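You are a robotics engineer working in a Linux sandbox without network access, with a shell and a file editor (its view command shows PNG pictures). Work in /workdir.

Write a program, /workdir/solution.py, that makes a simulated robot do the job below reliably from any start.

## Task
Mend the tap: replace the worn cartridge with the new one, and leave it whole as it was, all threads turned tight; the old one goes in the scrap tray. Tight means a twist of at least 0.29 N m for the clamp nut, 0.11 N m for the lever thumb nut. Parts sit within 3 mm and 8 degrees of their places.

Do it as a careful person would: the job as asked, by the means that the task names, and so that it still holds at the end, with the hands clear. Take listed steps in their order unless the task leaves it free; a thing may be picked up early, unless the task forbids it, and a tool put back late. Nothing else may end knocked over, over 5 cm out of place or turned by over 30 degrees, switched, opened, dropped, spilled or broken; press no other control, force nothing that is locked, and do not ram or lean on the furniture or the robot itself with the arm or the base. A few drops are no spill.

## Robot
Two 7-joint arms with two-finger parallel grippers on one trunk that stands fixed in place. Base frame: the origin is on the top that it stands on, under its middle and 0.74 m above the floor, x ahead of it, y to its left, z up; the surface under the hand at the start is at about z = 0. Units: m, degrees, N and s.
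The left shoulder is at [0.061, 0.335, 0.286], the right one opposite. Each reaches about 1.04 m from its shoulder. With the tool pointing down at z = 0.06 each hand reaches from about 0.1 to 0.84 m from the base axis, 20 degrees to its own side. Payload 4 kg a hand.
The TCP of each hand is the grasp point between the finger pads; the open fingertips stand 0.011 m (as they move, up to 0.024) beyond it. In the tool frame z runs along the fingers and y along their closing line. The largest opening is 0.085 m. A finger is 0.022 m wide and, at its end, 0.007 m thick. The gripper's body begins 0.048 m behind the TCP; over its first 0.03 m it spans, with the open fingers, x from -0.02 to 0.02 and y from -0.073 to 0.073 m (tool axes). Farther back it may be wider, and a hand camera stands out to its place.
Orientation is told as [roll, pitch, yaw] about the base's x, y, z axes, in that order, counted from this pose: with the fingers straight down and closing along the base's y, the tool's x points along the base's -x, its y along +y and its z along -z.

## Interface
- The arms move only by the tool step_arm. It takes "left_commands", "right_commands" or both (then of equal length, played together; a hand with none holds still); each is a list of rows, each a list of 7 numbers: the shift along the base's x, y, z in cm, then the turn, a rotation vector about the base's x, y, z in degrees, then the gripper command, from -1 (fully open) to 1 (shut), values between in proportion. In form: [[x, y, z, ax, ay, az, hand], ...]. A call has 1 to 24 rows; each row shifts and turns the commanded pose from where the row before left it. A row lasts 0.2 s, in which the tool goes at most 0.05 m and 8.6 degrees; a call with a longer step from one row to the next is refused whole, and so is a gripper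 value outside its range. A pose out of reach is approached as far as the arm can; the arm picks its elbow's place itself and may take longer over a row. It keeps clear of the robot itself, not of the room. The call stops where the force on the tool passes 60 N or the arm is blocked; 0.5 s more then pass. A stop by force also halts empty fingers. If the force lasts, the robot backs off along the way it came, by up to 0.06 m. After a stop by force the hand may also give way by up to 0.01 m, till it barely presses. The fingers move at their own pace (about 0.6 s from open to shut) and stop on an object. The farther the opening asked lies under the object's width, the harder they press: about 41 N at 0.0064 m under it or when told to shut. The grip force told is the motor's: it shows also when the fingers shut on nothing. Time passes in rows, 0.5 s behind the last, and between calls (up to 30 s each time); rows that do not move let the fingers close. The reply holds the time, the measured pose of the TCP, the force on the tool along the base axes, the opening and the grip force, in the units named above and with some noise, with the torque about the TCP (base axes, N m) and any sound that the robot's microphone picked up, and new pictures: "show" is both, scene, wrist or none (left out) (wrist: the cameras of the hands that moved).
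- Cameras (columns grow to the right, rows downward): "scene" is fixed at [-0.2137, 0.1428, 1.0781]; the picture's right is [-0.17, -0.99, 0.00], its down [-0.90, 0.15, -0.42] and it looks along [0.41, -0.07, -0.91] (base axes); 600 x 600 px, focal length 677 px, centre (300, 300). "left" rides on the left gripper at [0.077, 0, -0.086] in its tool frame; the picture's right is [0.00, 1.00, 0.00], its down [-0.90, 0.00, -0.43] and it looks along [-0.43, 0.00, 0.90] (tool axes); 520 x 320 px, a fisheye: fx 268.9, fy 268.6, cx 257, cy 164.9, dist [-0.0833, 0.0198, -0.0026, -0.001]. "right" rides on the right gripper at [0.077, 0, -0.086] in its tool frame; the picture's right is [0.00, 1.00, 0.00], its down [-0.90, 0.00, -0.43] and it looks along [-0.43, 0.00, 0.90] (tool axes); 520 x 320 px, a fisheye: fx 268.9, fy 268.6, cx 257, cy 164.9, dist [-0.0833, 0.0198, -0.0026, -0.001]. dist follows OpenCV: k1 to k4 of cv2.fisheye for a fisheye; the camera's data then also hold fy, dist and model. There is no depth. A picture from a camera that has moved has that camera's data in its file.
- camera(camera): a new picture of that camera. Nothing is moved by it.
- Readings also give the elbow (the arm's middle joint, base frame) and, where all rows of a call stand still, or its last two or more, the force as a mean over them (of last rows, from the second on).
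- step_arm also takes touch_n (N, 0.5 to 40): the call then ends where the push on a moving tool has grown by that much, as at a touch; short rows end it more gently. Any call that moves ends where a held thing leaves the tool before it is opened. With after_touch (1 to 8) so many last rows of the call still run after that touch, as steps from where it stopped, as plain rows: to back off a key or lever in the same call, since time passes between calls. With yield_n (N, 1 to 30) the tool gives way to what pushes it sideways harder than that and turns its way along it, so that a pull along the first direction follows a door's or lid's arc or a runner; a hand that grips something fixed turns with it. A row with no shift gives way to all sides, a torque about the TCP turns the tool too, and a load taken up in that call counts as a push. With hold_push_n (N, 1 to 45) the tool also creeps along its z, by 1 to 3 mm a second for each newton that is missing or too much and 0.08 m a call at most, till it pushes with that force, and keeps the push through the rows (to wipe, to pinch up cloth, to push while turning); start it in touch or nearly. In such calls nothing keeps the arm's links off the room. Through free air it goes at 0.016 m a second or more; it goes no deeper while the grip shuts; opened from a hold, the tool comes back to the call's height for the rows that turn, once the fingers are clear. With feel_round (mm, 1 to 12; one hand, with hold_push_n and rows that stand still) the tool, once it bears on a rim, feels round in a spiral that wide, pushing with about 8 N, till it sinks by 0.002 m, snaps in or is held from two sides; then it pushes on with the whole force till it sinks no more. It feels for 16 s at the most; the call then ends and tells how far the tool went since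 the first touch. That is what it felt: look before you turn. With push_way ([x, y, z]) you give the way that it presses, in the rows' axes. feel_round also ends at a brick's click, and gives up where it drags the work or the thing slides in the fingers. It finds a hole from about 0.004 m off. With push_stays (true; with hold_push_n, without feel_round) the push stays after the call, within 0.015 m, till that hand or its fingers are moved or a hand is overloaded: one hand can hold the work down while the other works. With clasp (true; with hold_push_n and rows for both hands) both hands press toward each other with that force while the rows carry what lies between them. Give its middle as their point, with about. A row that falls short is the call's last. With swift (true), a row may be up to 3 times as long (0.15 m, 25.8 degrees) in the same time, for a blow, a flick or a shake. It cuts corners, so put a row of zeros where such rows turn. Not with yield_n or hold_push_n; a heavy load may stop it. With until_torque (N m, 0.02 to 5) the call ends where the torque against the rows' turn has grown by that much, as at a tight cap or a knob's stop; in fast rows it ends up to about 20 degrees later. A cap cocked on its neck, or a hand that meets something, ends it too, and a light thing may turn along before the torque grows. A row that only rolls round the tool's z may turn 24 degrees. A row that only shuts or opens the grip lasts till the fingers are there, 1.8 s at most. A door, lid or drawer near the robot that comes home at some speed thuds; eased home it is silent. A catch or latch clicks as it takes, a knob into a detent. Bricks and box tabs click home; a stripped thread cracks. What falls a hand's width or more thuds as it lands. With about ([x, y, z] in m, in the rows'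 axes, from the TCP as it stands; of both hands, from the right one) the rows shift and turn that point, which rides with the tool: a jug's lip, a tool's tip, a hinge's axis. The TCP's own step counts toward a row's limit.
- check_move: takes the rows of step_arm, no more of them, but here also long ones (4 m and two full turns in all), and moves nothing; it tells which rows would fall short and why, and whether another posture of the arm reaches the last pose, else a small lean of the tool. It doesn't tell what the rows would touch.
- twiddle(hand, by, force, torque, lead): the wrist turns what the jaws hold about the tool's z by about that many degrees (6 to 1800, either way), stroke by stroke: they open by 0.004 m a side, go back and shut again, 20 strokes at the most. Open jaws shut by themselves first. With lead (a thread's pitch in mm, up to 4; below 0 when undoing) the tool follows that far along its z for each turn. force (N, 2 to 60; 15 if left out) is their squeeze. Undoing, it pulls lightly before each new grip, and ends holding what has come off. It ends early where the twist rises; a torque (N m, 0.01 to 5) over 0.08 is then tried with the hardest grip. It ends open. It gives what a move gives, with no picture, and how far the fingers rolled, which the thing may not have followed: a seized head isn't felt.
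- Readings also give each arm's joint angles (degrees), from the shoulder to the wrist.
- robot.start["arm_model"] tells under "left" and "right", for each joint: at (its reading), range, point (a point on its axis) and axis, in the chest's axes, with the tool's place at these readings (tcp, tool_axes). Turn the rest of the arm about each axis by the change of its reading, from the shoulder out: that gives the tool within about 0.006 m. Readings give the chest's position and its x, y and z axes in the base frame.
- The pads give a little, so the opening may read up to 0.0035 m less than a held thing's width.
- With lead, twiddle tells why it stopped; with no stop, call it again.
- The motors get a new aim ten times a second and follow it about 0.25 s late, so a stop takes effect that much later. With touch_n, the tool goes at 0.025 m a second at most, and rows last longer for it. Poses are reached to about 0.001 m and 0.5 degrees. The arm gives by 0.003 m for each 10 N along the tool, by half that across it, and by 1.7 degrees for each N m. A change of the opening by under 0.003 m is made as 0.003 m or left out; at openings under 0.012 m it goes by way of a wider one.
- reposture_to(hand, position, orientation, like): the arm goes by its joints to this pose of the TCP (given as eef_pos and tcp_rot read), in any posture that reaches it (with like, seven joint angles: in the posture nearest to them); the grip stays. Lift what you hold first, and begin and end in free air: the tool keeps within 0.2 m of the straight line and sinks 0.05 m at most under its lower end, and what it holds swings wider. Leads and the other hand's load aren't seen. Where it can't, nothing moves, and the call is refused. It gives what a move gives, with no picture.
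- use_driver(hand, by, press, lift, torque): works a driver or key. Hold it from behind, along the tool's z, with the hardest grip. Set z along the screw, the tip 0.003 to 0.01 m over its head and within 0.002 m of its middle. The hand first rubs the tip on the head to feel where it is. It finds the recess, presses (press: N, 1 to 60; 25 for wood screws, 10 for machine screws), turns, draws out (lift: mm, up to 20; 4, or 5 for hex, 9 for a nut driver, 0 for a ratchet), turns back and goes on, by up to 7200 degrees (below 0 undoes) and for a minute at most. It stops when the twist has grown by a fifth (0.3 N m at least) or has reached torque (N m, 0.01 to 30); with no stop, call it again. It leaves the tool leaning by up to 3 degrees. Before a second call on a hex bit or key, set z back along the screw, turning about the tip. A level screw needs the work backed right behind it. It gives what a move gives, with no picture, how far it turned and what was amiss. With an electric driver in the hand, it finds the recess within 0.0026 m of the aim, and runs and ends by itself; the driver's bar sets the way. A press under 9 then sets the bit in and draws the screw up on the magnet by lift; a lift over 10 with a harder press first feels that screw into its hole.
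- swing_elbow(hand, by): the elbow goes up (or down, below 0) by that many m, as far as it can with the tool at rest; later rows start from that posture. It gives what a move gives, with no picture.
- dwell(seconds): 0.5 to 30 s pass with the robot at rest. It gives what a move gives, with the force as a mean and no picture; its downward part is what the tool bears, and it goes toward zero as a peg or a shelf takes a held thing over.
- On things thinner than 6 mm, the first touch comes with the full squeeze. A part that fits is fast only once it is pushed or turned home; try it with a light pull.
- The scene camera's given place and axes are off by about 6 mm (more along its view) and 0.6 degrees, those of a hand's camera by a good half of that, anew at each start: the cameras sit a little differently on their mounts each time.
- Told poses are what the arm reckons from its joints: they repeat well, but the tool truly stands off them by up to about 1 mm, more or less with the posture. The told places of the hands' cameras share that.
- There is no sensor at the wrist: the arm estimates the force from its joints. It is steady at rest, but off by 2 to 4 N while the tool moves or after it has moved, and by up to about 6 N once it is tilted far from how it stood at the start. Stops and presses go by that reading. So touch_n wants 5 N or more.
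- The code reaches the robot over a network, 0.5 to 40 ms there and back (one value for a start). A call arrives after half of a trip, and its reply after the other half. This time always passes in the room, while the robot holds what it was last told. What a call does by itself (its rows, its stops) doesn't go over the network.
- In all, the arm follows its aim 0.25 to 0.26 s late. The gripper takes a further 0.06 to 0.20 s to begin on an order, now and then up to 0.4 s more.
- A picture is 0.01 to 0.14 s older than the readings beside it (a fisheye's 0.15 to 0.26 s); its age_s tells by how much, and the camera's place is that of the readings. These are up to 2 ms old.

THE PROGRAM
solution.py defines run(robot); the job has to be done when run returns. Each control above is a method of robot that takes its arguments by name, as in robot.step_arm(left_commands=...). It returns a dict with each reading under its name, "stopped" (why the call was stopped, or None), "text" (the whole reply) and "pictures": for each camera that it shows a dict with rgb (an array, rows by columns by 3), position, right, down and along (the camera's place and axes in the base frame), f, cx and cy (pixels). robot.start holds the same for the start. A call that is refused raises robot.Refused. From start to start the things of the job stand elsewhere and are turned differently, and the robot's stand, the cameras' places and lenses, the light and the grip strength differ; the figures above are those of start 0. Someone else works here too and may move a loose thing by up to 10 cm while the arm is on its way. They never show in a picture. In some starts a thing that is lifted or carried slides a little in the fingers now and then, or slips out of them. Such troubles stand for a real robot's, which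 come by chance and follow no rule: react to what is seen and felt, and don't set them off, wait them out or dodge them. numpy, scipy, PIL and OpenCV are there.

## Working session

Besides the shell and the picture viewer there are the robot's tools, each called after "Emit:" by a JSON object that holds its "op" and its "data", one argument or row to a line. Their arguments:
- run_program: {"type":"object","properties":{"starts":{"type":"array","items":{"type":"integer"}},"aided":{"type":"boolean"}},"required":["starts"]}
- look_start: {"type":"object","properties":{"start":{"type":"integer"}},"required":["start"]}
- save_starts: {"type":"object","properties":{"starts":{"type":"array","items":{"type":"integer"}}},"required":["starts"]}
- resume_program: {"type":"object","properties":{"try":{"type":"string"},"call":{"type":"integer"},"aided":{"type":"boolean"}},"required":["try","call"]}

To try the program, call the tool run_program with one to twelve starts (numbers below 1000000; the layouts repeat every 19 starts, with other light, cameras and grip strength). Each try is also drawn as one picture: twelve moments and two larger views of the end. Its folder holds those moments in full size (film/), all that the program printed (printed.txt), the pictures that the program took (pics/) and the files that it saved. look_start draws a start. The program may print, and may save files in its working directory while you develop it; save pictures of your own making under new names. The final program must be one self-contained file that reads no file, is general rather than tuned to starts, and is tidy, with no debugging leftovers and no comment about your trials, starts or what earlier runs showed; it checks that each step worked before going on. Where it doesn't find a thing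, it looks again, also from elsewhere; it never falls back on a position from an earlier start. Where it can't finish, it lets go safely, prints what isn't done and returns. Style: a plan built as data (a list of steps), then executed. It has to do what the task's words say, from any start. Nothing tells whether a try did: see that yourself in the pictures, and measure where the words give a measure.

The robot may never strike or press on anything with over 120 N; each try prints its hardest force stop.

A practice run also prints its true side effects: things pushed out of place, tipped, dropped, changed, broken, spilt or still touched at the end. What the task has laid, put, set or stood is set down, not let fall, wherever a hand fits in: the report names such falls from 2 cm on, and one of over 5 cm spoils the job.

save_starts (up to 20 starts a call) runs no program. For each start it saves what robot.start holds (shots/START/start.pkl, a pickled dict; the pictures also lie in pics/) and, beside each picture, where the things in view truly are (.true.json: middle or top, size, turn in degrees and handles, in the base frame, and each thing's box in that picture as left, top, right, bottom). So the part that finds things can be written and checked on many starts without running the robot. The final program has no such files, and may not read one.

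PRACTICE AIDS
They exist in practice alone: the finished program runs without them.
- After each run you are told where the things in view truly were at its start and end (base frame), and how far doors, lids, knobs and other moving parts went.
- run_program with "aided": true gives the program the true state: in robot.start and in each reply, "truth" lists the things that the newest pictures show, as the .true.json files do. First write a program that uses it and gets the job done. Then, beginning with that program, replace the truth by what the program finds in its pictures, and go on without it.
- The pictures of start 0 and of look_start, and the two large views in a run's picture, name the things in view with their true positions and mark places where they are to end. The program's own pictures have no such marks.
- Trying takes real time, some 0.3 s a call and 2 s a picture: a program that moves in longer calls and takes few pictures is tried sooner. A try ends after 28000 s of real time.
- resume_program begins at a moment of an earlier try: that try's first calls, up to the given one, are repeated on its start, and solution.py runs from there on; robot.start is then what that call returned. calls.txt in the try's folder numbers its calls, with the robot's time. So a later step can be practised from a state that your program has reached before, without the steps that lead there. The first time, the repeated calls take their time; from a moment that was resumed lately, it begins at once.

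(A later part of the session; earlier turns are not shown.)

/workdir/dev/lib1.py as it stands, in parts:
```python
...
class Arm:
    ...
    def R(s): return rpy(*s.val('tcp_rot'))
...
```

```bash
cd /workdir; grep -E "INHAND|MOVED|SPOT|FITTED|STOP|heard|##" runs/023_start0/log.txt | cut -c1-220; tail -8 runs/023_start0/log.txt | cut -c1-420; tail -12 runs/023_start9/log.txt | cut -c1-420
```

```text
## cap
pull t22 p 224.9 130.0 218.7 r 0.0 -0.1 -89.9 F -0.1 3.4 0.2 T -0.12 o 36.7 g41 |q 104 38 59 87 -33 75 48 e 0.00 -0.07 0.62 ['heard: pop']
  INHAND cap lifted [-0.3 -0.3 16.7] yaw 0 tilt 0 open 0.0367
  SPOT cap [ 0.22 -0.02] 8.331019803603512e-05
  INHAND cap carried [-0.4 -0.  16.6] yaw 0 tilt 0 open 0.0367
  INHAND cap low [-0.1  0.2 16.7] yaw 0 tilt 0 open 0.0367
## thumb
  INHAND thumb lifted [-0.8 -0.4 20.5] yaw 95 tilt 0 open 0.0199
  SPOT thumb [0.28 0.27] 0.00041608956491381854
  INHAND thumb carried [-1.   0.3 19.8] yaw 96 tilt 0 open 0.0199
  INHAND thumb low [-1.1 -0.  20.1] yaw 96 tilt 0 open 0.0199
## lever
  INHAND lever lifted [-0.4  0.4 17.5] yaw -90 tilt 2 open 0.04
  SPOT lever [ 0.35 -0.06] 0.0006225774829856229
  INHAND lever carried [ 0.6  0.4 17.7] yaw -89 tilt 2 open 0.04
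  INHAND lever low [ 0.3  0.3 17.9] yaw -89 tilt 2 open 0.04
## dome
pull t153 p 224.5 129.8 163.7 r 0.0 0.2 -90.0 F -0.5 1.8 -1.2 T 0.03 o 54.8 g41 |q 39 44 -55 89 38 67 -12 e 0.29 -0.15 0.59 ['heard: pop']
  INHAND dome lifted [ 0.6 -0.4 12.3] yaw 0 tilt 0 open 0.0548
  SPOT dome [ 0.44 -0.08] 0.002195444572928959
  INHAND dome carried [ 0.1 -0.3 13.1] yaw 0 tilt 0 open 0.0548
  INHAND dome low [ 0.3 -0.1 13.2] yaw 0 tilt 0 open 0.0548
## ring
  INHAND ring lifted [ 1.  -0.5 20.4] yaw 0 tilt 0 open 0.034
  SPOT ring [0.31 0.02] -0.010985612255421745
  INHAND ring carried [ 0.4 -0.5 19.9] yaw 0 tilt 0 open 0.034
  INHAND ring low [ 1.2  0.2 20. ] yaw 0 tilt 0 open 0.034
## clamp
  INHAND clamp lifted [-0.7  0.1 16.2] yaw -26 tilt 0 open 0.0496
  SPOT clamp [ 0.43 -0.17] 0.0005538513813742457
  INHAND clamp carried [-0.6 -0.2 16.6] yaw -25 tilt 0 open 0.0496
  INHAND clamp low [-0.7 -0.5 15.8] yaw -25 tilt 0 open 0.0496
## worn
  INHAND worn lifted [-0.5 -0.3 21. ] yaw 0 tilt 0 open 0.024
  INHAND worn carried [-0.1 -0.3 20.6] yaw 0 tilt 0 open 0.024
  INHAND worn low [-0.6  0.  20.8] yaw 0 tilt 0 open 0.024
## fit new
  INHAND new gripped [ 3.8 -0.3 24.1] yaw -179 tilt 0 open 0.024
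  INHAND new picked [ 3.2  0.3 23.6] yaw 180 tilt 1 open 0.024
  INHAND new brought [ 3.2  0.1 23.3] yaw 179 tilt 1 open 0.024
  FITTED {'name': 'new cartridge', 'centre': [0.225, 0.13, 0.139], 'size': [0.042, 0.035, 0.088], 'yaw': 91.0, 'tilt': 0, 'foot_top_z': [0.095, 0.184]}
## fit clamp
  INHAND clamp gripped [-0.  -0.3 15.8] yaw -25 tilt 0 open 0.0496
  INHAND clamp picked [ 0.2 -0.5 15.9] yaw -25 tilt 0 open 0.0496
  INHAND clamp brought [ 0.4 -0.1 16. ] yaw -25 tilt 0 open 0.0496
  FITTED {'name': 'clamp nut', 'centre': [0.225, 0.13, 0.127], 'size': [0.05, 0.05, 0.016], 'yaw': -121.0, 'tilt': 0, 'foot_top_z': [0.119, 0.135]}
## fit ring
  INHAND ring gripped [ 0.   0.4 20.4] yaw 0 tilt 0 open 0.034
  INHAND ring picked [-0.1 -0.4 20.3] yaw 0 tilt 0 open 0.034
  INHAND ring brought [ 0.1  0.4 20.9] yaw 0 tilt 0 open 0.034
  FITTED {'name': 'heat stop ring', 'centre': [0.224, 0.13, 0.14], 'size': [0.034, 0.034, 0.01], 'yaw': -90.0, 'tilt': 0, 'foot_top_z': [0.135, 0.145]}
## fit dome
  INHAND dome gripped [ 0.2  0.1 13. ] yaw 0 tilt 0 open 0.0548
  INHAND dome picked [ 0.3 -0.4 12.6] yaw 0 tilt 0 open 0.0548
  INHAND dome brought [ 0.4  0.4 12.6] yaw 0 tilt 0 open 0.0548
press t453 p 224.9 130.2 173.0 r 0.4 0.1 -89.8 F 0.0 -10.7 41.2 T 0.07 o 30.4 g12 |q 45 38 -42 89 28 64 -4 e 0.25 -0.15 0.62 ['heard: snap']
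  MOVED tap dome [0.224, 0.131, 0.224] -90.0 [0.225, 0.13, 0.131] -90.0 0
STOP (None, None, 456.2, None)
touchtop t451 p 224.9 130.3 174.7 r 0.4 0.0 -89.9 F 0.1 2.2 0.0 T 0.09 o 30.7 g0 |q 45 38 -42 88 28 64 -4 e 0.25 -0.15 0.62 ["stopped in row 9 (right hand): the force on the tool changed by as much as was asked; the commanded pose now lies on the row's line, as far along as the tool got"]
press t453 p 224.9 130.2 173.0 r 0.4 0.1 -89.8 F 0.0 -10.7 41.2 T 0.07 o 30.4 g12 |q 45 38 -42 89 28 64 -4 e 0.25 -0.15 0.62 ['heard: snap']
go t454 p 224.6 130.0 190.3 r -0.1 -0.4 -89.8 F -1.3 2.1 -0.5 T -0.08 o 31.2 g0 |q 45 37 -43 87 27 67 -2 e 0.24 -0.16 0.62 ['stopped in row 2 (right hand): the held thing left the tool; the commanded pose is now the measured one']
  MOVED tap dome [0.224, 0.131, 0.224] -90.0 [0.225, 0.13, 0.131] -90.0 0
  TRUTH None None
dwell t456 p 224.6 130.1 190.1 r 0.0 -0.4 -89.8 F -1.3 2.2 -0.4 T -0.09 o 31.2 g0 |q 45 38 -43 87 27 67 -2 e 0.24 -0.16 0.62 
  TRUTH None None
STOP (None, None, 456.2, None)
## thumb
go t34 p 174.3 230.6 279.3 r 0.3 -0.2 -90.1 F -0.5 1.2 0.0 T 0.17 o 39.6 g0 |q 101 44 54 58 -34 92 32 e 0.01 -0.04 0.58 
go t35 p 175.6 230.1 227.7 r -0.4 0.3 -90.2 F 0.8 1.2 -1.3 T 0.16 o 39.9 g0 |q 102 46 52 66 -35 84 35 e 0.00 -0.03 0.58 
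go t36 p 175.3 229.8 198.5 r -0.3 0.3 -90.2 F 1.1 0.7 -0.8 T 0.06 o 39.6 g0 |q 103 47 53 70 -37 80 36 e -0.00 -0.02 0.57 
back t39 p 175.6 229.9 197.7 r -0.3 0.1 113.1 F -0.5 0.2 -0.5 T 0.14 o 31.5 g0 |q 106 50 60 69 -42 82 -118 e -0.02 -0.01 0.55 
go t40 p 175.0 230.1 198.0 r 0.1 -0.2 113.2 F -0.4 0.2 -0.6 T 0.09 o 31.5 g0 |q 105 50 60 69 -42 82 -117 e -0.02 -0.01 0.55 
grip t41 p 175.2 230.2 198.2 r 0.1 -0.2 113.2 F -0.7 0.0 0.8 T 0.14 o 19.5 g46 |q 105 50 60 69 -42 82 -117 e -0.02 -0.02 0.55 
turn t44 p 175.1 229.9 198.5 r 0.4 0.1 -64.6 F -1.8 1.8 -1.6 T 0.20 o 19.5 g46 |q 51 58 -72 67 54 88 4 e 0.29 -0.06 0.51 ['right hand out of reach, approached as far as the arm can: row 10 (row 10: the arm would meet the other arm; short by 0.0 m and 18.0 degrees)']
  TRUTH lever thumb nut {'name': 'lever thumb nut', 'centre': [0.175, 0.23, 0.178], 'size': [0.02, 0.02, 0.011], 'yaw': 93.0, 'tilt': 0, 'foot_top_z': [0.172, 0.183]}
dwell t46 p 175.0 229.9 198.5 r 0.5 0.0 -64.8 F -0.6 1.7 -1.5 T 0.18 o 19.5 g47 |q 51 58 -72 67 54 88 4 e 0.29 -0.06 0.51 
  TRUTH lever thumb nut {'name': 'lever thumb nut', 'centre': [0.175, 0.23, 0.178], 'size': [0.02, 0.02, 0.011], 'yaw': 92.0, 'tilt': 0, 'foot_top_z': [0.172, 0.183]}
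STOP ('turn', 'lever thumb nut', 46.4, {'name': 'lever thumb nut', 'centre': [0.175, 0.23, 0.178], 'size': [0.02, 0.02, 0.011], 'yaw': 92.0, 'tilt': 0, 'foot_top_z': [0.172, 0.183]})
```

View /workdir/runs/023_start9/film.png

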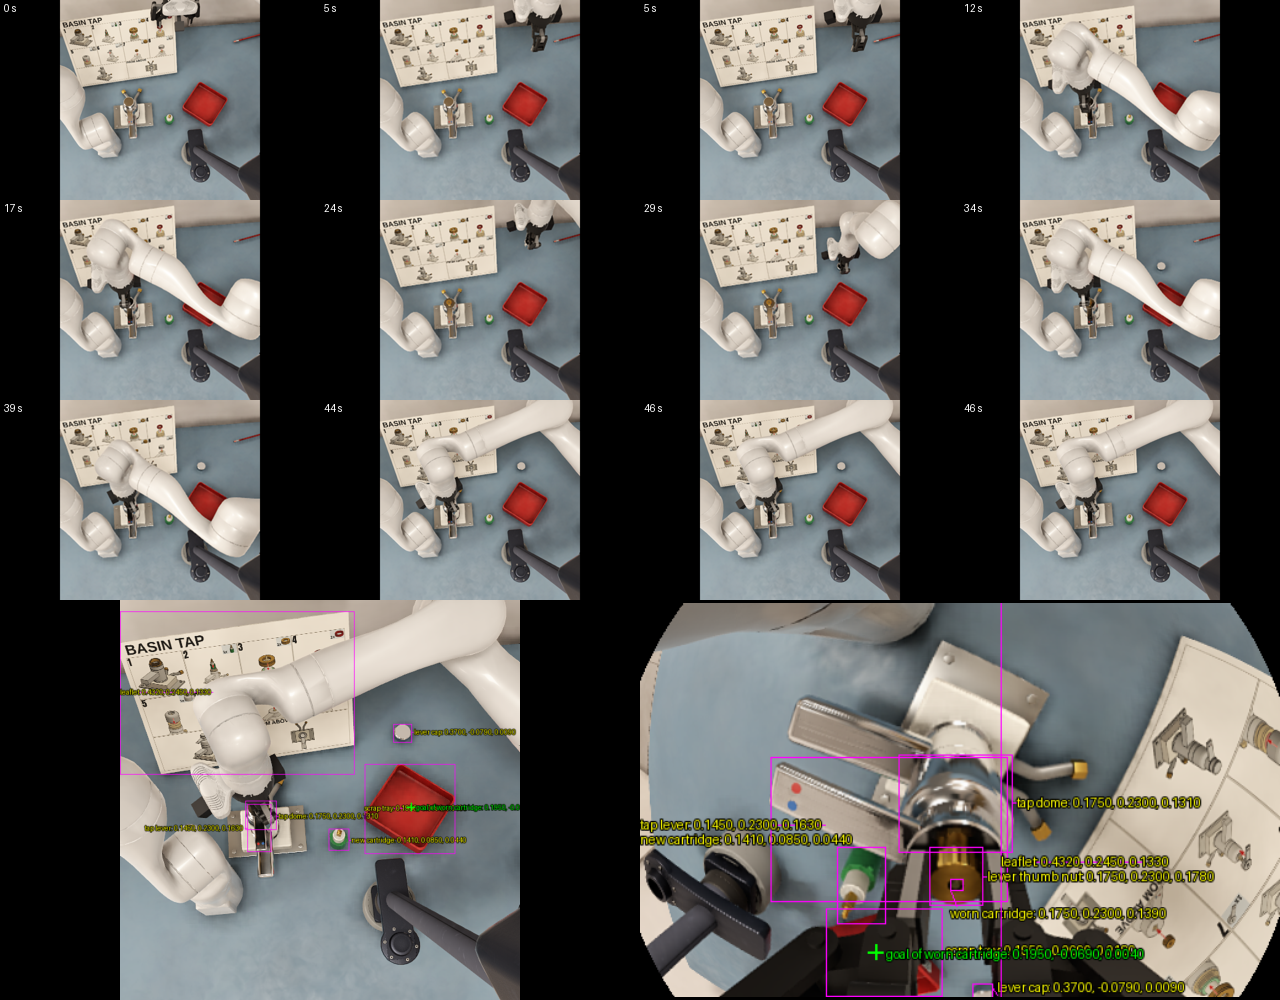

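```bash
cd /workdir; grep -A22 "## fit new" runs/023_start0/log.txt | cut -c1-330; grep -A48 "## fit clamp" runs/023_start0/log.txt | tail -38| cut -c1-250
```

```text
## fit new
over t279 p 96.9 99.7 279.7 r 0.0 0.3 173.0 F -1.2 0.4 -0.6 T 0.11 o 44.4 g0 |q 66 21 -28 89 10 73 -102 e 0.13 -0.20 0.68 
go t280 p 96.3 99.3 135.4 r 0.1 0.1 173.1 F -0.4 1.7 -1.3 T 0.01 o 44.4 g0 |q 69 31 -24 104 16 49 -107 e 0.14 -0.14 0.65 
go t281 p 94.2 102.4 68.0 r -0.3 0.3 173.7 F -6.6 2.2 3.2 T 0.31 o 44.9 g1 |q 72 37 -20 107 20 38 -110 e 0.14 -0.09 0.62 
grip t283 p 94.1 103.0 68.1 r -0.3 0.2 174.0 F -5.5 3.7 3.7 T 0.08 o 24.0 g40 |q 72 37 -20 107 20 38 -110 e 0.14 -0.09 0.62 
  INHAND new gripped [ 3.8 -0.3 24.1] yaw -179 tilt 0 open 0.024
up t286 p 97.8 100.6 271.6 r -0.2 0.0 173.3 F -2.3 1.0 -1.3 T -0.17 o 24.0 g41 |q 66 21 -27 90 10 71 -101 e 0.13 -0.20 0.68 
  INHAND new picked [ 3.2  0.3 23.6] yaw 180 tilt 1 open 0.024
carry t289 p 225.0 130.8 271.3 r -0.2 -0.1 -90.3 F -1.4 1.4 -1.4 T -0.02 o 24.0 g41 |q 43 34 -47 78 24 79 -0 e 0.23 -0.18 0.64 
  INHAND new brought [ 3.2  0.1 23.3] yaw 179 tilt 1 open 0.024
go t290 p 224.8 126.2 203.2 r -0.1 0.1 -89.0 F -1.6 1.7 0.5 T -0.12 o 24.0 g40 |q 43 37 -46 86 28 68 -2 e 0.25 -0.17 0.62 
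insert t295 p 224.6 126.6 162.9 r -0.2 0.4 -88.9 F -1.3 2.2 5.6 T 0.05 o 24.0 g41 |q 43 39 -44 90 30 62 -4 e 0.26 -0.15 0.61 
grip t297 p 224.6 126.6 162.9 r -0.2 0.4 -88.9 F -1.4 2.6 0.1 T 0.05 o 39.6 g0 |q 43 39 -44 90 30 62 -4 e 0.26 -0.16 0.61 
go t298 p 224.1 126.2 189.5 r 0.3 0.3 -88.9 F -0.5 3.7 0.2 T 0.00 o 39.6 g0 |q 43 37 -45 88 28 66 -3 e 0.25 -0.16 0.62 
  FITTED {'name': 'new cartridge', 'centre': [0.225, 0.13, 0.139], 'size': [0.042, 0.035, 0.088], 'yaw': 91.0, 'tilt': 0, 'foot_top_z': [0.095, 0.184]}
go t299 p 225.4 126.9 279.1 r -0.3 0.0 -88.8 F -2.3 3.7 -0.5 T 0.08 o 39.6 g0 |q 43 33 -47 77 24 80 2 e 0.23 -0.18 0.64 
## fit clamp
over t302 p 432.2 -169.8 279.6 r -0.4 0.0 -90.1 F -2.5 3.0 -0.9 T -0.06 o 70.8 g0 |q -12 22 -50 93 17 74 50 e 0.21 -0.37 0.68 
go t304 p 432.6 -169.4 84.8 r -0.3 -0.2 -90.1 F -0.9 2.8 0.3 T -0.04 o 70.8 g0 |q -2 37 -37 111 32 43 36 e 0.31 -0.35 0.62 
go t305 p 429.8 -170.7 22.4 r 0.0 0.1 -90.0 F -0.2 1.6 0.2 T -0.03 o 70.8 g0 |q 2 44 -31 114 40 33 29 e 0.35 -0.33 0.59 
grip t307 p 430.3 -171.0 23.8 r 0.1 0.1 -90.0 F -0.7 1.5 -1.5 T -0.08 o 49.6 g41 |q 2 44 -31 114 40 33 29 e 0.35 -0.33 0.59 
  INHAND clamp gripped [-0.  -0.3 15.8] yaw -25 tilt 0 open 0.0496
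up t308 p 430.5 -170.2 228.9 r 0.1 0.1 -90.0 F -0.6 2.6 -1.0 T -0.21 o 49.6 g40 |q -11 24 -48 100 20 64 47 e 0.23 -0.37 0.67 
insert t317 p 224.9 129.4 164.4 r 0.1 0.1 -90.0 F -1.2 0.0 -0.7 T -0.08 o 49.6 g40 |q 44 39 -43 90 29 63 -5 e 0.25 -0.15 0.61 
insert t320 p 225.1 129.8 147.2 r 0.1 0.1 -90.0 F -0.6 2.0 -0.9 T -0.09 o 49.6 g40 |q 45 40 -42 91 30 60 -5 e 0.26 -0.14 0.61 ["stopped in row 11 (right hand): the force on the tool changed by as much as was asked; the commanded pose now lies on the 
start t322 p 224.8 130.1 146.8 r 0.1 0.1 179.9 F -0.5 2.4 1.9 T 0.11 o 49.6 g41 |q 59 35 -17 91 12 56 -80 e 0.19 -0.13 0.63 
grip t323 p 224.7 129.7 146.1 r -0.4 0.1 179.9 F -0.4 2.5 -0.6 T 0.11 o 62.8 g0 |q 59 35 -17 92 12 55 -80 e 0.19 -0.13 0.63 
back t326 p 224.6 129.3 146.0 r 0.0 0.1 20.4 F -3.7 3.4 -2.3 T -0.02 o 62.8 g0 |q 32 65 -87 90 65 87 80 e 0.39 -0.14 0.47 
go t327 p 224.8 130.6 146.9 r -0.1 0.0 20.3 F -2.9 2.9 -2.7 T 0.10 o 62.8 g0 |q 32 65 -87 90 65 87 80 e 0.39 -0.14 0.47 
grip t329 p 225.5 130.3 147.0 r -0.3 -0.3 20.7 F -1.3 3.3 -2.2 T -0.04 o 49.6 g40 |q 32 65 -86 90 65 87 80 e 0.39 -0.14 0.47 
turn t333 p 224.3 130.4 145.9 r -0.3 -0.4 140.0 F -2.7 -2.6 0.5 T -0.06 o 49.6 g41 |q 97 38 44 93 -30 60 -84 e 0.04 -0.07 0.61 
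grip t334 p 224.5 130.6 146.0 r -0.4 -0.4 139.5 F -1.4 0.9 -0.9 T 0.10 o 61.6 g0 |q 97 38 44 93 -30 60 -85 e 0.04 -0.07 0.61 
back t338 p 225.4 130.3 145.2 r -0.2 -0.2 -14.5 F -1.1 3.4 -0.1 T -0.13 o 61.6 g0 |q 34 55 -72 90 54 76 52 e 0.35 -0.15 0.53 
go t338 p 225.4 130.3 145.2 r -0.2 -0.2 -14.9 F -0.3 3.9 -0.9 T -0.14 o 61.6 g0 |q 34 55 -72 90 54 75 52 e 0.35 -0.15 0.53 
grip t340 p 225.3 130.0 145.3 r -0.2 -0.1 -14.9 F -0.6 3.3 -1.0 T -0.10 o 49.2 g41 |q 34 55 -72 90 54 75 52 e 0.35 -0.15 0.53 
turn t346 p 224.9 130.3 144.5 r -0.1 -0.1 104.9 F -0.9 3.0 0.2 T 0.14 o 49.2 g41 |q 101 41 51 93 -35 63 -115 e 0.02 -0.05 0.60 
grip t347 p 224.9 130.3 144.5 r -0.1 -0.1 105.4 F -1.5 2.4 -0.7 T 0.10 o 62.4 g0 |q 100 41 50 93 -35 63 -115 e 0.02 -0.06 0.60 
back t352 p 223.7 130.7 143.4 r -0.1 -0.2 -19.8 F -1.1 2.1 -1.5 T -0.11 o 62.4 g0 |q 34 55 -71 90 53 74 47 e 0.35 -0.15 0.53 
go t352 p 225.1 129.7 144.9 r 0.3 0.4 -19.7 F 0.3 2.5 -0.9 T 0.02 o 62.4 g0 |q 33 55 -71 91 53 74 47 e 0.35 -0.15 0.53 
grip t354 p 225.5 129.7 144.9 r 0.2 0.5 -19.8 F 0.2 1.6 0.8 T 0.00 o 49.2 g41 |q 33 55 -71 91 53 74 48 e 0.35 -0.15 0.53 
turn t359 p 225.1 130.5 143.5 r -0.1 -0.1 100.0 F -2.5 4.8 -1.5 T 0.01 o 48.8 g40 |q 101 41 52 93 -36 63 -120 e 0.01 -0.05 0.60 
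grip t360 p 225.9 129.2 143.6 r 0.1 0.4 99.9 F -0.9 0.9 0.8 T -0.10 o 61.9 g0 |q 101 42 52 93 -35 64 -120 e 0.01 -0.05 0.60 
back t364 p 225.5 129.3 143.3 r 0.2 0.1 -20.0 F -1.8 1.2 -1.6 T -0.07 o 61.9 g0 |q 34 54 -69 91 52 73 48 e 0.34 -0.15 0.54 
go t365 p 224.8 130.1 143.7 r -0.2 0.0 -20.2 F -1.1 1.7 0.0 T -0.03 o 61.9 g0 |q 34 54 -69 90 52 73 48 e 0.34 -0.15 0.54 
grip t366 p 224.8 130.2 143.8 r -0.2 0.0 -20.2 F -0.8 2.7 0.5 T -0.09 o 49.2 g41 |q 34 54 -69 90 52 73 48 e 0.34 -0.15 0.54 
turn t372 p 225.2 129.7 142.9 r -0.2 0.1 99.9 F 0.8 2.8 -0.8 T -0.03 o 49.2 g40 |q 99 40 48 93 -33 62 -122 e 0.02 -0.06 0.60 
grip t373 p 224.9 129.6 144.1 r -0.1 0.1 99.9 F -1.8 2.4 -0.3 T 0.03 o 62.4 g0 |q 99 40 48 93 -33 62 -122 e 0.02 -0.06 0.60 
back t377 p 225.9 130.6 144.9 r -0.1 0.3 -17.9 F -2.0 2.3 0.6 T 0.02 o 62.4 g0 |q 33 56 -73 90 55 76 48 e 0.36 -0.15 0.52 
go t377 p 223.9 129.7 142.3 r -0.1 -0.2 -18.0 F -1.4 2.8 -0.4 T -0.04 o 62.4 g0 |q 34 56 -73 90 55 76 48 e 0.35 -0.15 0.53 
grip t379 p 224.0 130.4 142.8 r 0.0 -0.2 -18.0 F -0.4 5.6 -0.6 T -0.02 o 49.6 g40 |q 34 56 -73 90 55 76 48 e 0.35 -0.15 0.53 
turn t380 p 225.1 129.9 142.2 r -0.1 -0.3 -46.4 F 2.0 2.7 -1.2 T -0.03 o 48.8 g39 |q 40 46 -54 90 40 65 31 e 0.29 -0.15 0.58 ['stopped in row 4 (right hand): the torque grew by the amount asked; the commanded pose is now the measured one']
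grip t381 p 224.8 130.8 142.2 r -0.1 0.3 -46.3 F -0.3 3.1 -0.9 T 0.03 o 61.9 g0 |q 39 46 -54 91 40 64 31 e 0.29 -0.15 0.58 
back t382 p 224.6 130.8 142.0 r -0.1 0.3 -46.8 F 0.0 1.7 -0.5 T 0.04 o 61.9 g0 |q 40 46 -54 91 40 64 30 e 0.29 -0.15 0.58 
go t383 p 224.6 129.8 143.1 r 0.0 0.3 -46.8 F 0.1 2.2 -1.3 T 0.05 o 61.9 g0 |q 39 46 -54 91 40 64 30 e 0.29 -0.15 0.58 
twiddle t396 p 224.9 130.3 142.8 r -0.1 0.4 -65.6 F -0.9 2.1 0.3 T 0.14 o 73.2 g0 |q 42 43 -48 91 35 62 15 e 0.28 -0.15 0.60 ['fingers rolled: 11.0', 'strokes: 2', 'stopped: the twist at the wrist rose to the torque asked for']
grip t397 p 224.8 130.3 142.8 r -0.1 0.4 -65.6 F -0.8 2.2 0.3 T 0.14 o 65.3 g0 |q 42 43 -48 91 35 62 15 e 0.28 -0.15 0.60 
go t398 p 225.2 131.4 173.8 r -0.1 0.3 -65.6 F -1.9 3.1 0.8 T 0.01 o 65.3 g0 |q 41 41 -50 88 33 66 17 e 0.27 -0.16 0.61 
  FITTED {'name': 'clamp nut', 'centre': [0.225, 0.13, 0.127], 'size': [0.05, 0.05, 0.016], 'yaw': -121.0, 'tilt': 0, 'foot_top_z': [0.119, 0.135]}
go t399 p 225.0 130.3 279.8 r 0.1 -0.2 -65.6 F -0.9 1.9 -1.3 T -0.08 o 65.3 g0 |q 41 35 -52 77 28 82 22 e 0.24 -0.18 0.63 
## fit ring
over t400 p 309.9 20.1 279.2 r 0.3 -0.4 -90.1 F -0.9 2.7 -0.1 T 0.05 o 54.0 g0 |q 21 26 -50 88 21 76 16 e 0.23 -0.27 0.67 
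```

```bash
cd /workdir; cat > dev/hand.py <<'E'
import pickle,numpy as np,cv2,sys
from scipy.spatial.transform import Rotation as Rot
R0=np.diag([-1.,1.,-1.])
ims=[]
for s,h in [(5,'right'),(3,'right'),(3,'left'),(2,'right'),(1,'right'),(22,'right')]:
    st=pickle.load(open(f'shots/{s}/start.pkl','rb')); P=st['pictures']['scene']
    p=np.array(st[h+'_eef_pos']); R=Rot.from_euler('xyz',st[h+'_tcp_rot'],degrees=True).as_matrix()@R0
    def pr(q):
        d=p+R@np.array(q)-P['position']; z=d@P['along']; return np.array([d@P['right']/z*P['f']+P['cx'],d@P['down']/z*P['f']+P['cy']])
    c=pr([0.03,0,-0.1]); K=2.5; M=np.array([[K,0,300-K*c[0]],[0,K,300-K*c[1]]])
    im=cv2.warpAffine(P['rgb'][:,:,::-1],M,(600,600),flags=cv2.INTER_CUBIC)
    def line(a,b,col): cv2.line(im,tuple(int(v) for v in M@[*pr(a),1]),tuple(int(v) for v in M@[*pr(b),1]),col,1)
    line([0,0,0],[0,0,-0.3],(0,255,255))
    for z,col in [(-0.086,(0,0,255)),(-0.15,(0,255,0))]:
        line([0,0,z],[0.1,0,z],col); line([0.1,-0.05,z],[0.1,0.05,z],col); line([0,-0.05,z],[0,0.05,z],col)
    cv2.circle(im,tuple(int(v) for v in M@[*pr([0.077,0,-0.086]),1]),4,(255,0,255),1)
    ims.append(im)
cv2.imwrite('dev/a.png',np.vstack([np.hstack(ims[:3]),np.hstack(ims[3:])]))
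E
python dev/hand.py
```

```text
(no output)
```

View /workdir/dev/a.png

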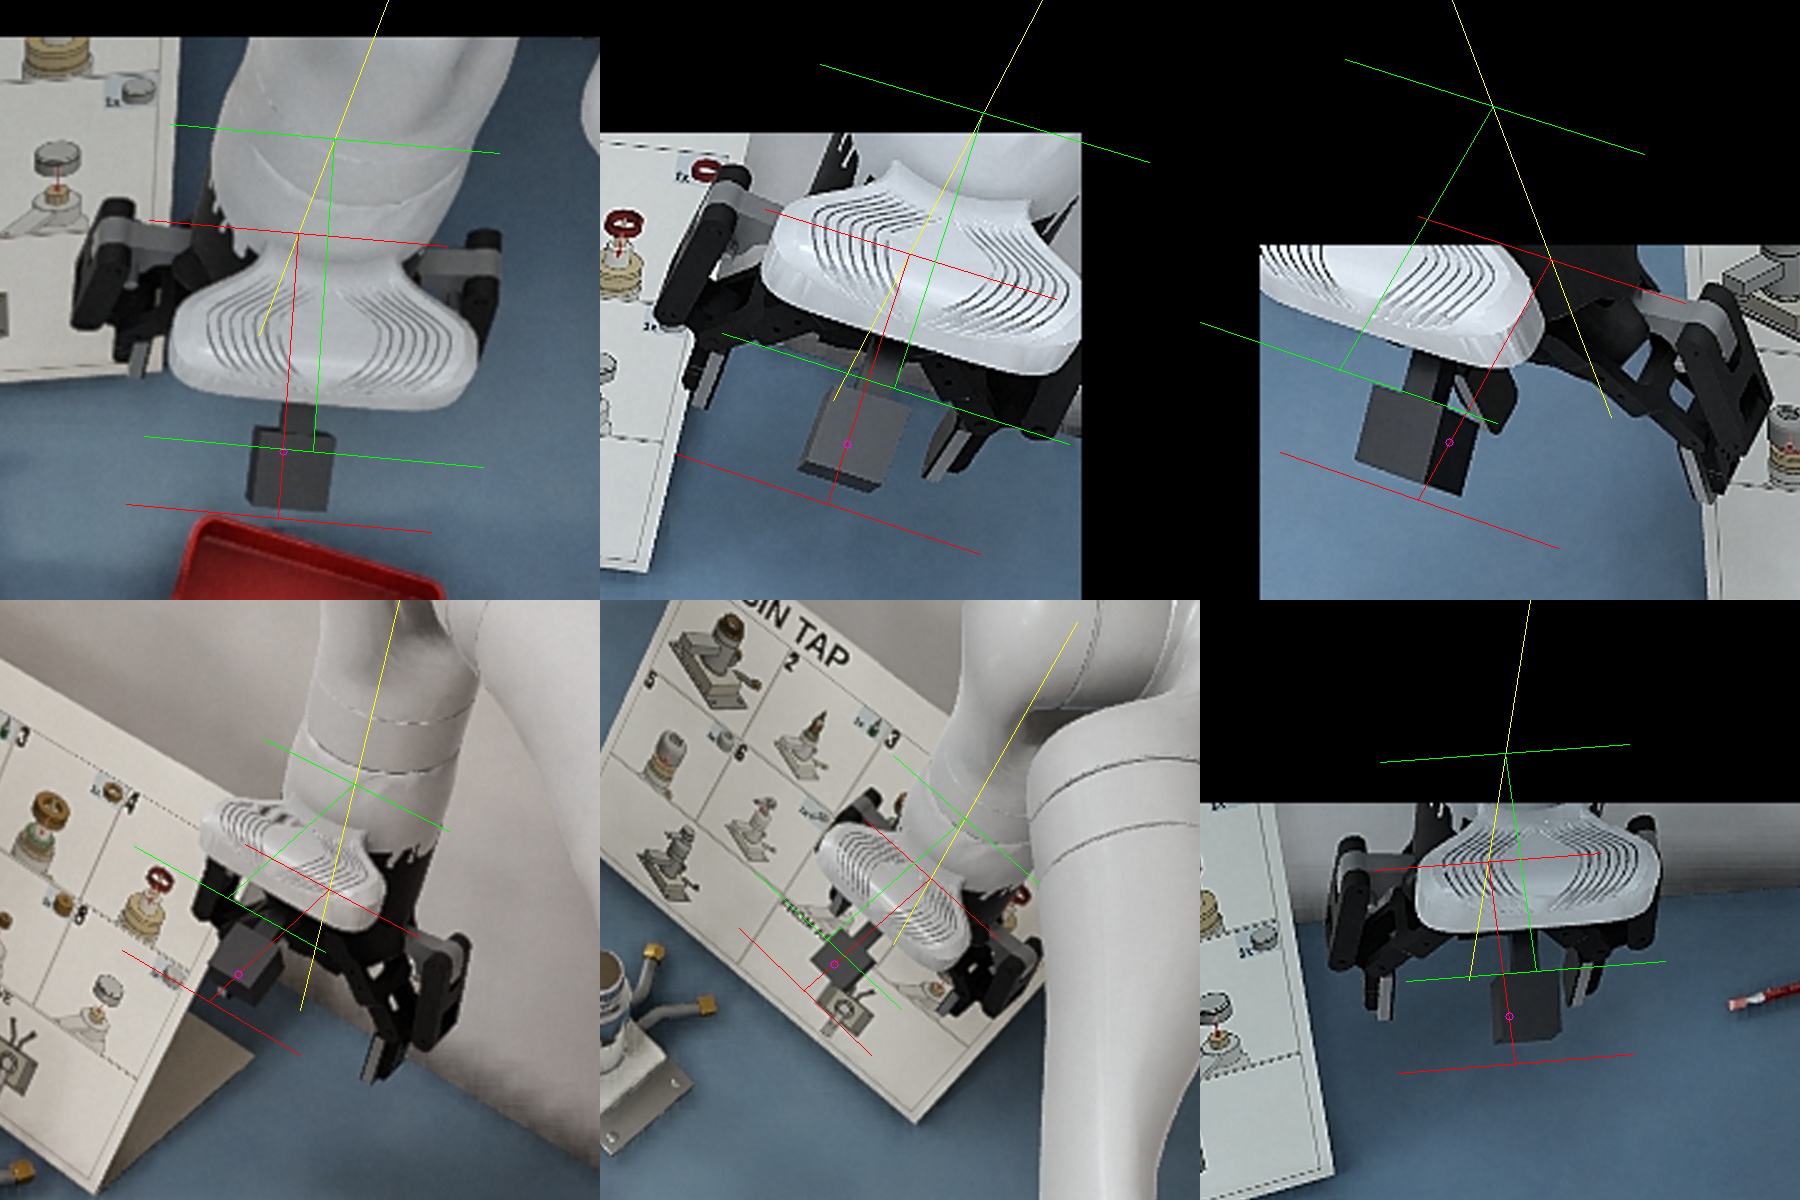

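```bash
cd /workdir; ls runs/023_start0/*.pkl | head -12; cat > dev/vis.py <<'E'
import pickle,numpy as np,cv2,glob
def load(f): return pickle.load(open(f,'rb'))
def project(P,X):
    d=np.asarray(X,float)-P['position']; x,y,z=d@P['right'],d@P['down'],d@P['along']
    if 'dist' not in P: return np.stack([x/z*P['f']+P['cx'],y/z*P['f']+P['cy']],-1)
    r=np.hypot(x,y)+1e-12; t=np.arctan2(r,z); k=P['dist']; td=t*(1+k[0]*t**2+k[1]*t**4+k[2]*t**6+k[3]*t**8)
    return np.stack([x/r*td*P['f']+P['cx'],y/r*td*P['fy']+P['cy']],-1)
def ortho(P,c,z,half,res):
    u=np.arange(-half,half,res)+res/2
    X=np.stack(np.broadcast_arrays(c[0]-u[:,None],c[1]-u[None,:],z),-1); uv=project(P,X).astype(np.float32)
    return cv2.remap(P['rgb'],uv[...,0],uv[...,1],cv2.INTER_CUBIC)
def save(f,ims,cols):
    H=max(i.shape[0] for i in ims);W=max(i.shape[1] for i in ims)
    ims=[cv2.copyMakeBorder(np.ascontiguousarray(i if i.ndim==3 else np.dstack([i]*3)).astype(np.uint8),0,H-i.shape[0],0,W-i.shape[1],0) for i in ims]
    while len(ims)%cols: ims.append(ims[0]*0)
    cv2.imwrite(f,np.vstack([np.hstack(ims[i:i+cols]) for i in range(0,len(ims),cols)])[:,:,::-1])
E
python - <<'E'
import sys; sys.path.insert(0,'dev')
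from vis import *
fs=sorted(glob.glob('runs/023_start0/00[1-7]*.pkl'))
ims=[]
for f in fs:
    P=load(f)
    if 'scene' in f: continue
    ims.append(cv2.resize(P['rgb'],None,fx=1.7,fy=1.7,interpolation=cv2.INTER_CUBIC))
save('dev/a.png',ims,2)
E
```

```text
runs/023_start0/001_survey1.pkl
runs/023_start0/002_scene.pkl
runs/023_start0/003_survey2.pkl
runs/023_start0/004_tap0.pkl
runs/023_start0/005_tap90.pkl
runs/023_start0/006_tap180.pkl
runs/023_start0/007_tap_cap.pkl
runs/023_start0/008_lifted_cap.pkl
runs/023_start0/009_carried_cap.pkl
runs/023_start0/010_low_cap.pkl
runs/023_start0/011_parked_cap.pkl
runs/023_start0/012_tap_thumb.pkl
```

View /workdir/dev/a.png

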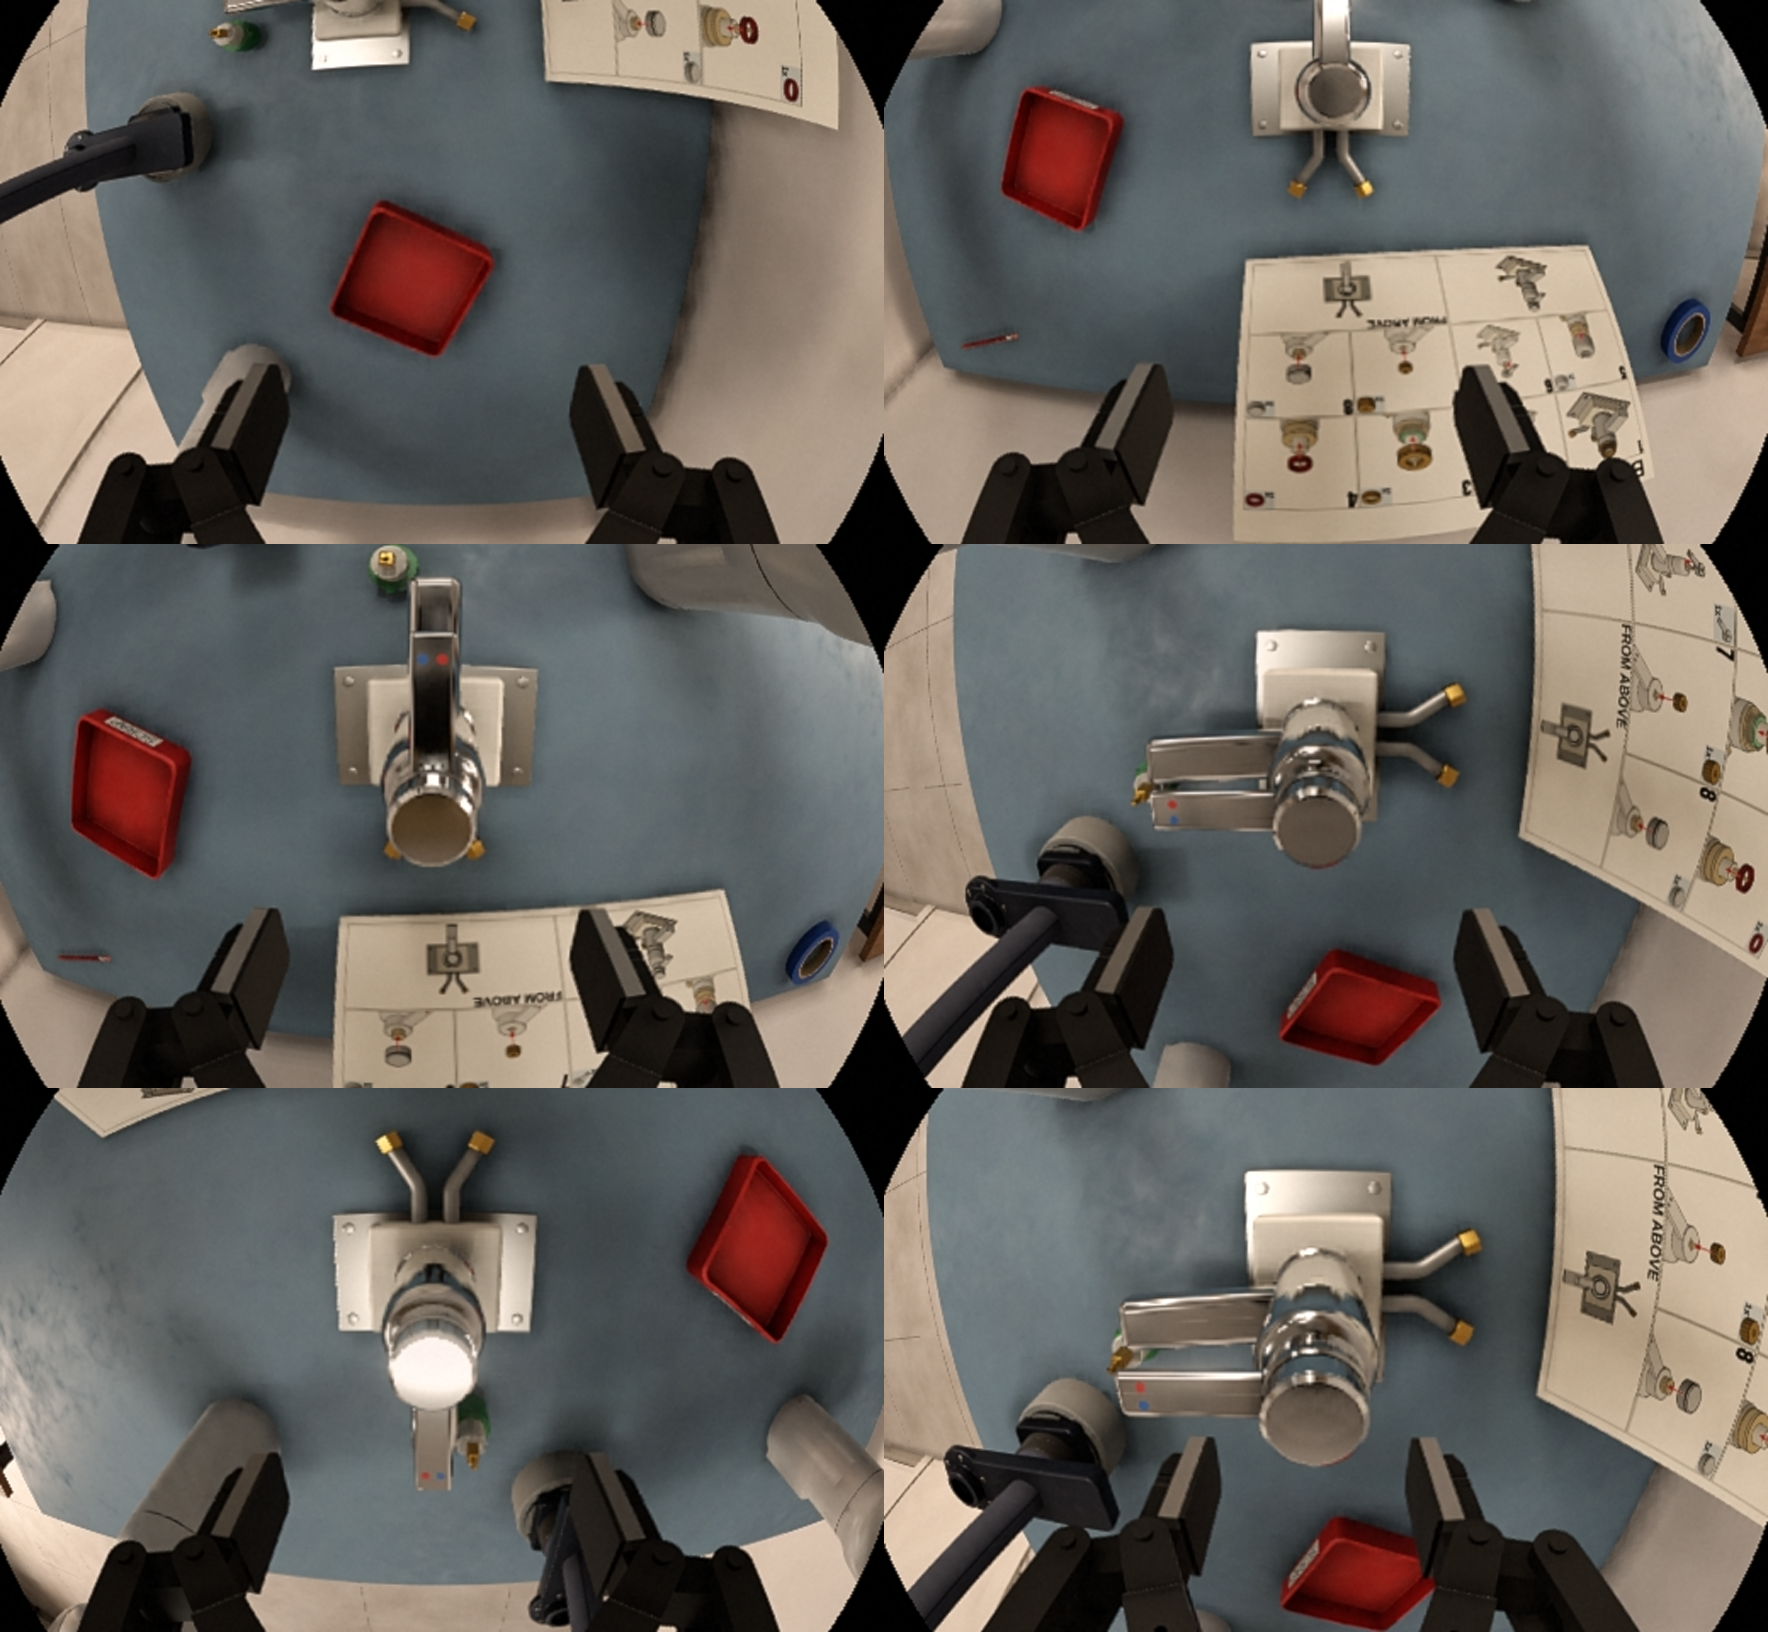

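```bash
cd /workdir; cat > dev/tri.py <<'E'
import sys; sys.path.insert(0,'dev')
from vis import *
from scipy.optimize import least_squares
from scipy.spatial.transform import Rotation as Rot
D='runs/023_start0/'
obs={'004_tap0':((0,544),dict(p_mm=(334,666),p_mp=(538,666),p_pp=(533,785),p_pm=(338,784),blue=(424,659),red=(442,659),sp_m=(412,578),sp_p=(459,578),lv_m=(411,634),lv_p=(460,634),cap=(433,829),b_mm=(368,678),b_mp=(502,678))),
'005_tap90':((884,544),dict(p_mp=(1256,631),p_pp=(1386,631),p_pm=(1378,820),h_p=(1455,695),h_m=(1448,775),red=(1172,804),blue=(1173,820),sp_p=(1148,741),sp_m=(1150,779),lv_p=(1153,795),lv_m=(1156,828),cap=(1317,833),b_mp=(1259,670),b_pp=(1378,670))),
'006_tap180':((0,1088),dict(p_pp=(333,1215),p_pm=(537,1215),p_mm=(531,1331),p_mp=(339,1330),h_p=(389,1142),h_m=(481,1142),red=(425,1475),blue=(441,1476),lv_p=(417,1487),lv_m=(450,1488),cap=(433,1374),b_pp=(369,1226))),
'003_survey2':((884,0),dict(p_mm=(1251,43),p_mp=(1411,44),p_pp=(1408,135),p_pm=(1253,135),h_m=(1297,188),h_p=(1363,188),cap=(1337,91)))}
Ps={k:load(D+k+'.pkl') for k in obs}
names=sorted({n for o in obs.values() for n in o[1]})
def cam(P,e):
    Q=dict(P); R=P['R']; dR=R@Rot.from_rotvec(e[3:]).as_matrix()@R.T
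    Q['position']=P['position']+R@e[:3]
    for k in('right','down','along'): Q[k]=dR@P[k]
    return Q
def res(v):
    X=v[6:].reshape(-1,3); r=[v[:3]/0.003*0.5,v[3:6]/0.005*0.5]
    for k,(o,pts) in obs.items():
        Q=cam(Ps[k],v[:6])
        for n,p in pts.items(): r.append(project(Q,X[names.index(n)])-((np.subtract(p,o)+0.5)/1.7-0.5))
    r.append([(X[names.index('cap')][2]-0.19)/0.0003]); 
    return np.concatenate(r)
s=least_squares(res,np.r_[np.zeros(6),np.tile([0.225,0.13,0.05],len(names))])
print(np.round(s.x[:3]*1000,1),np.degrees(s.x[3:6]),np.std(s.fun))
for n,x in zip(names,s.x[6:].reshape(-1,3)): print(n,np.round((x-[0.225,0.13,0])*1000,1))
E
python dev/tri.py
```

```text
[4.  1.9 0.6] [ 0.00532358  0.10592887 -0.25123323] 0.4910105206817454
b_mm [  112.2  -249.5 -1260.8]
b_mp [-42.7  48.3  26.6]
b_pp [41.4 48.2 27. ]
blue [-66.3  -4.2 171.9]
cap [  0.6  -0.5 190. ]
h_m [104.2 -34.1  16.7]
h_p [103.7  32.5  19.5]
lv_m [-76.7  -9.4 169.6]
lv_p [-76.2   9.  170. ]
p_mm [-49.3 -80.2   4.6]
p_mp [-49.6  79.4   2.5]
p_pm [ 49.  -79.6   7.1]
p_pp [48.8 78.8  8. ]
red [-66.3   3.4 171. ]
sp_m [-110.4  -13.5   87.5]
sp_p [-110.1   13.    85.9]
```

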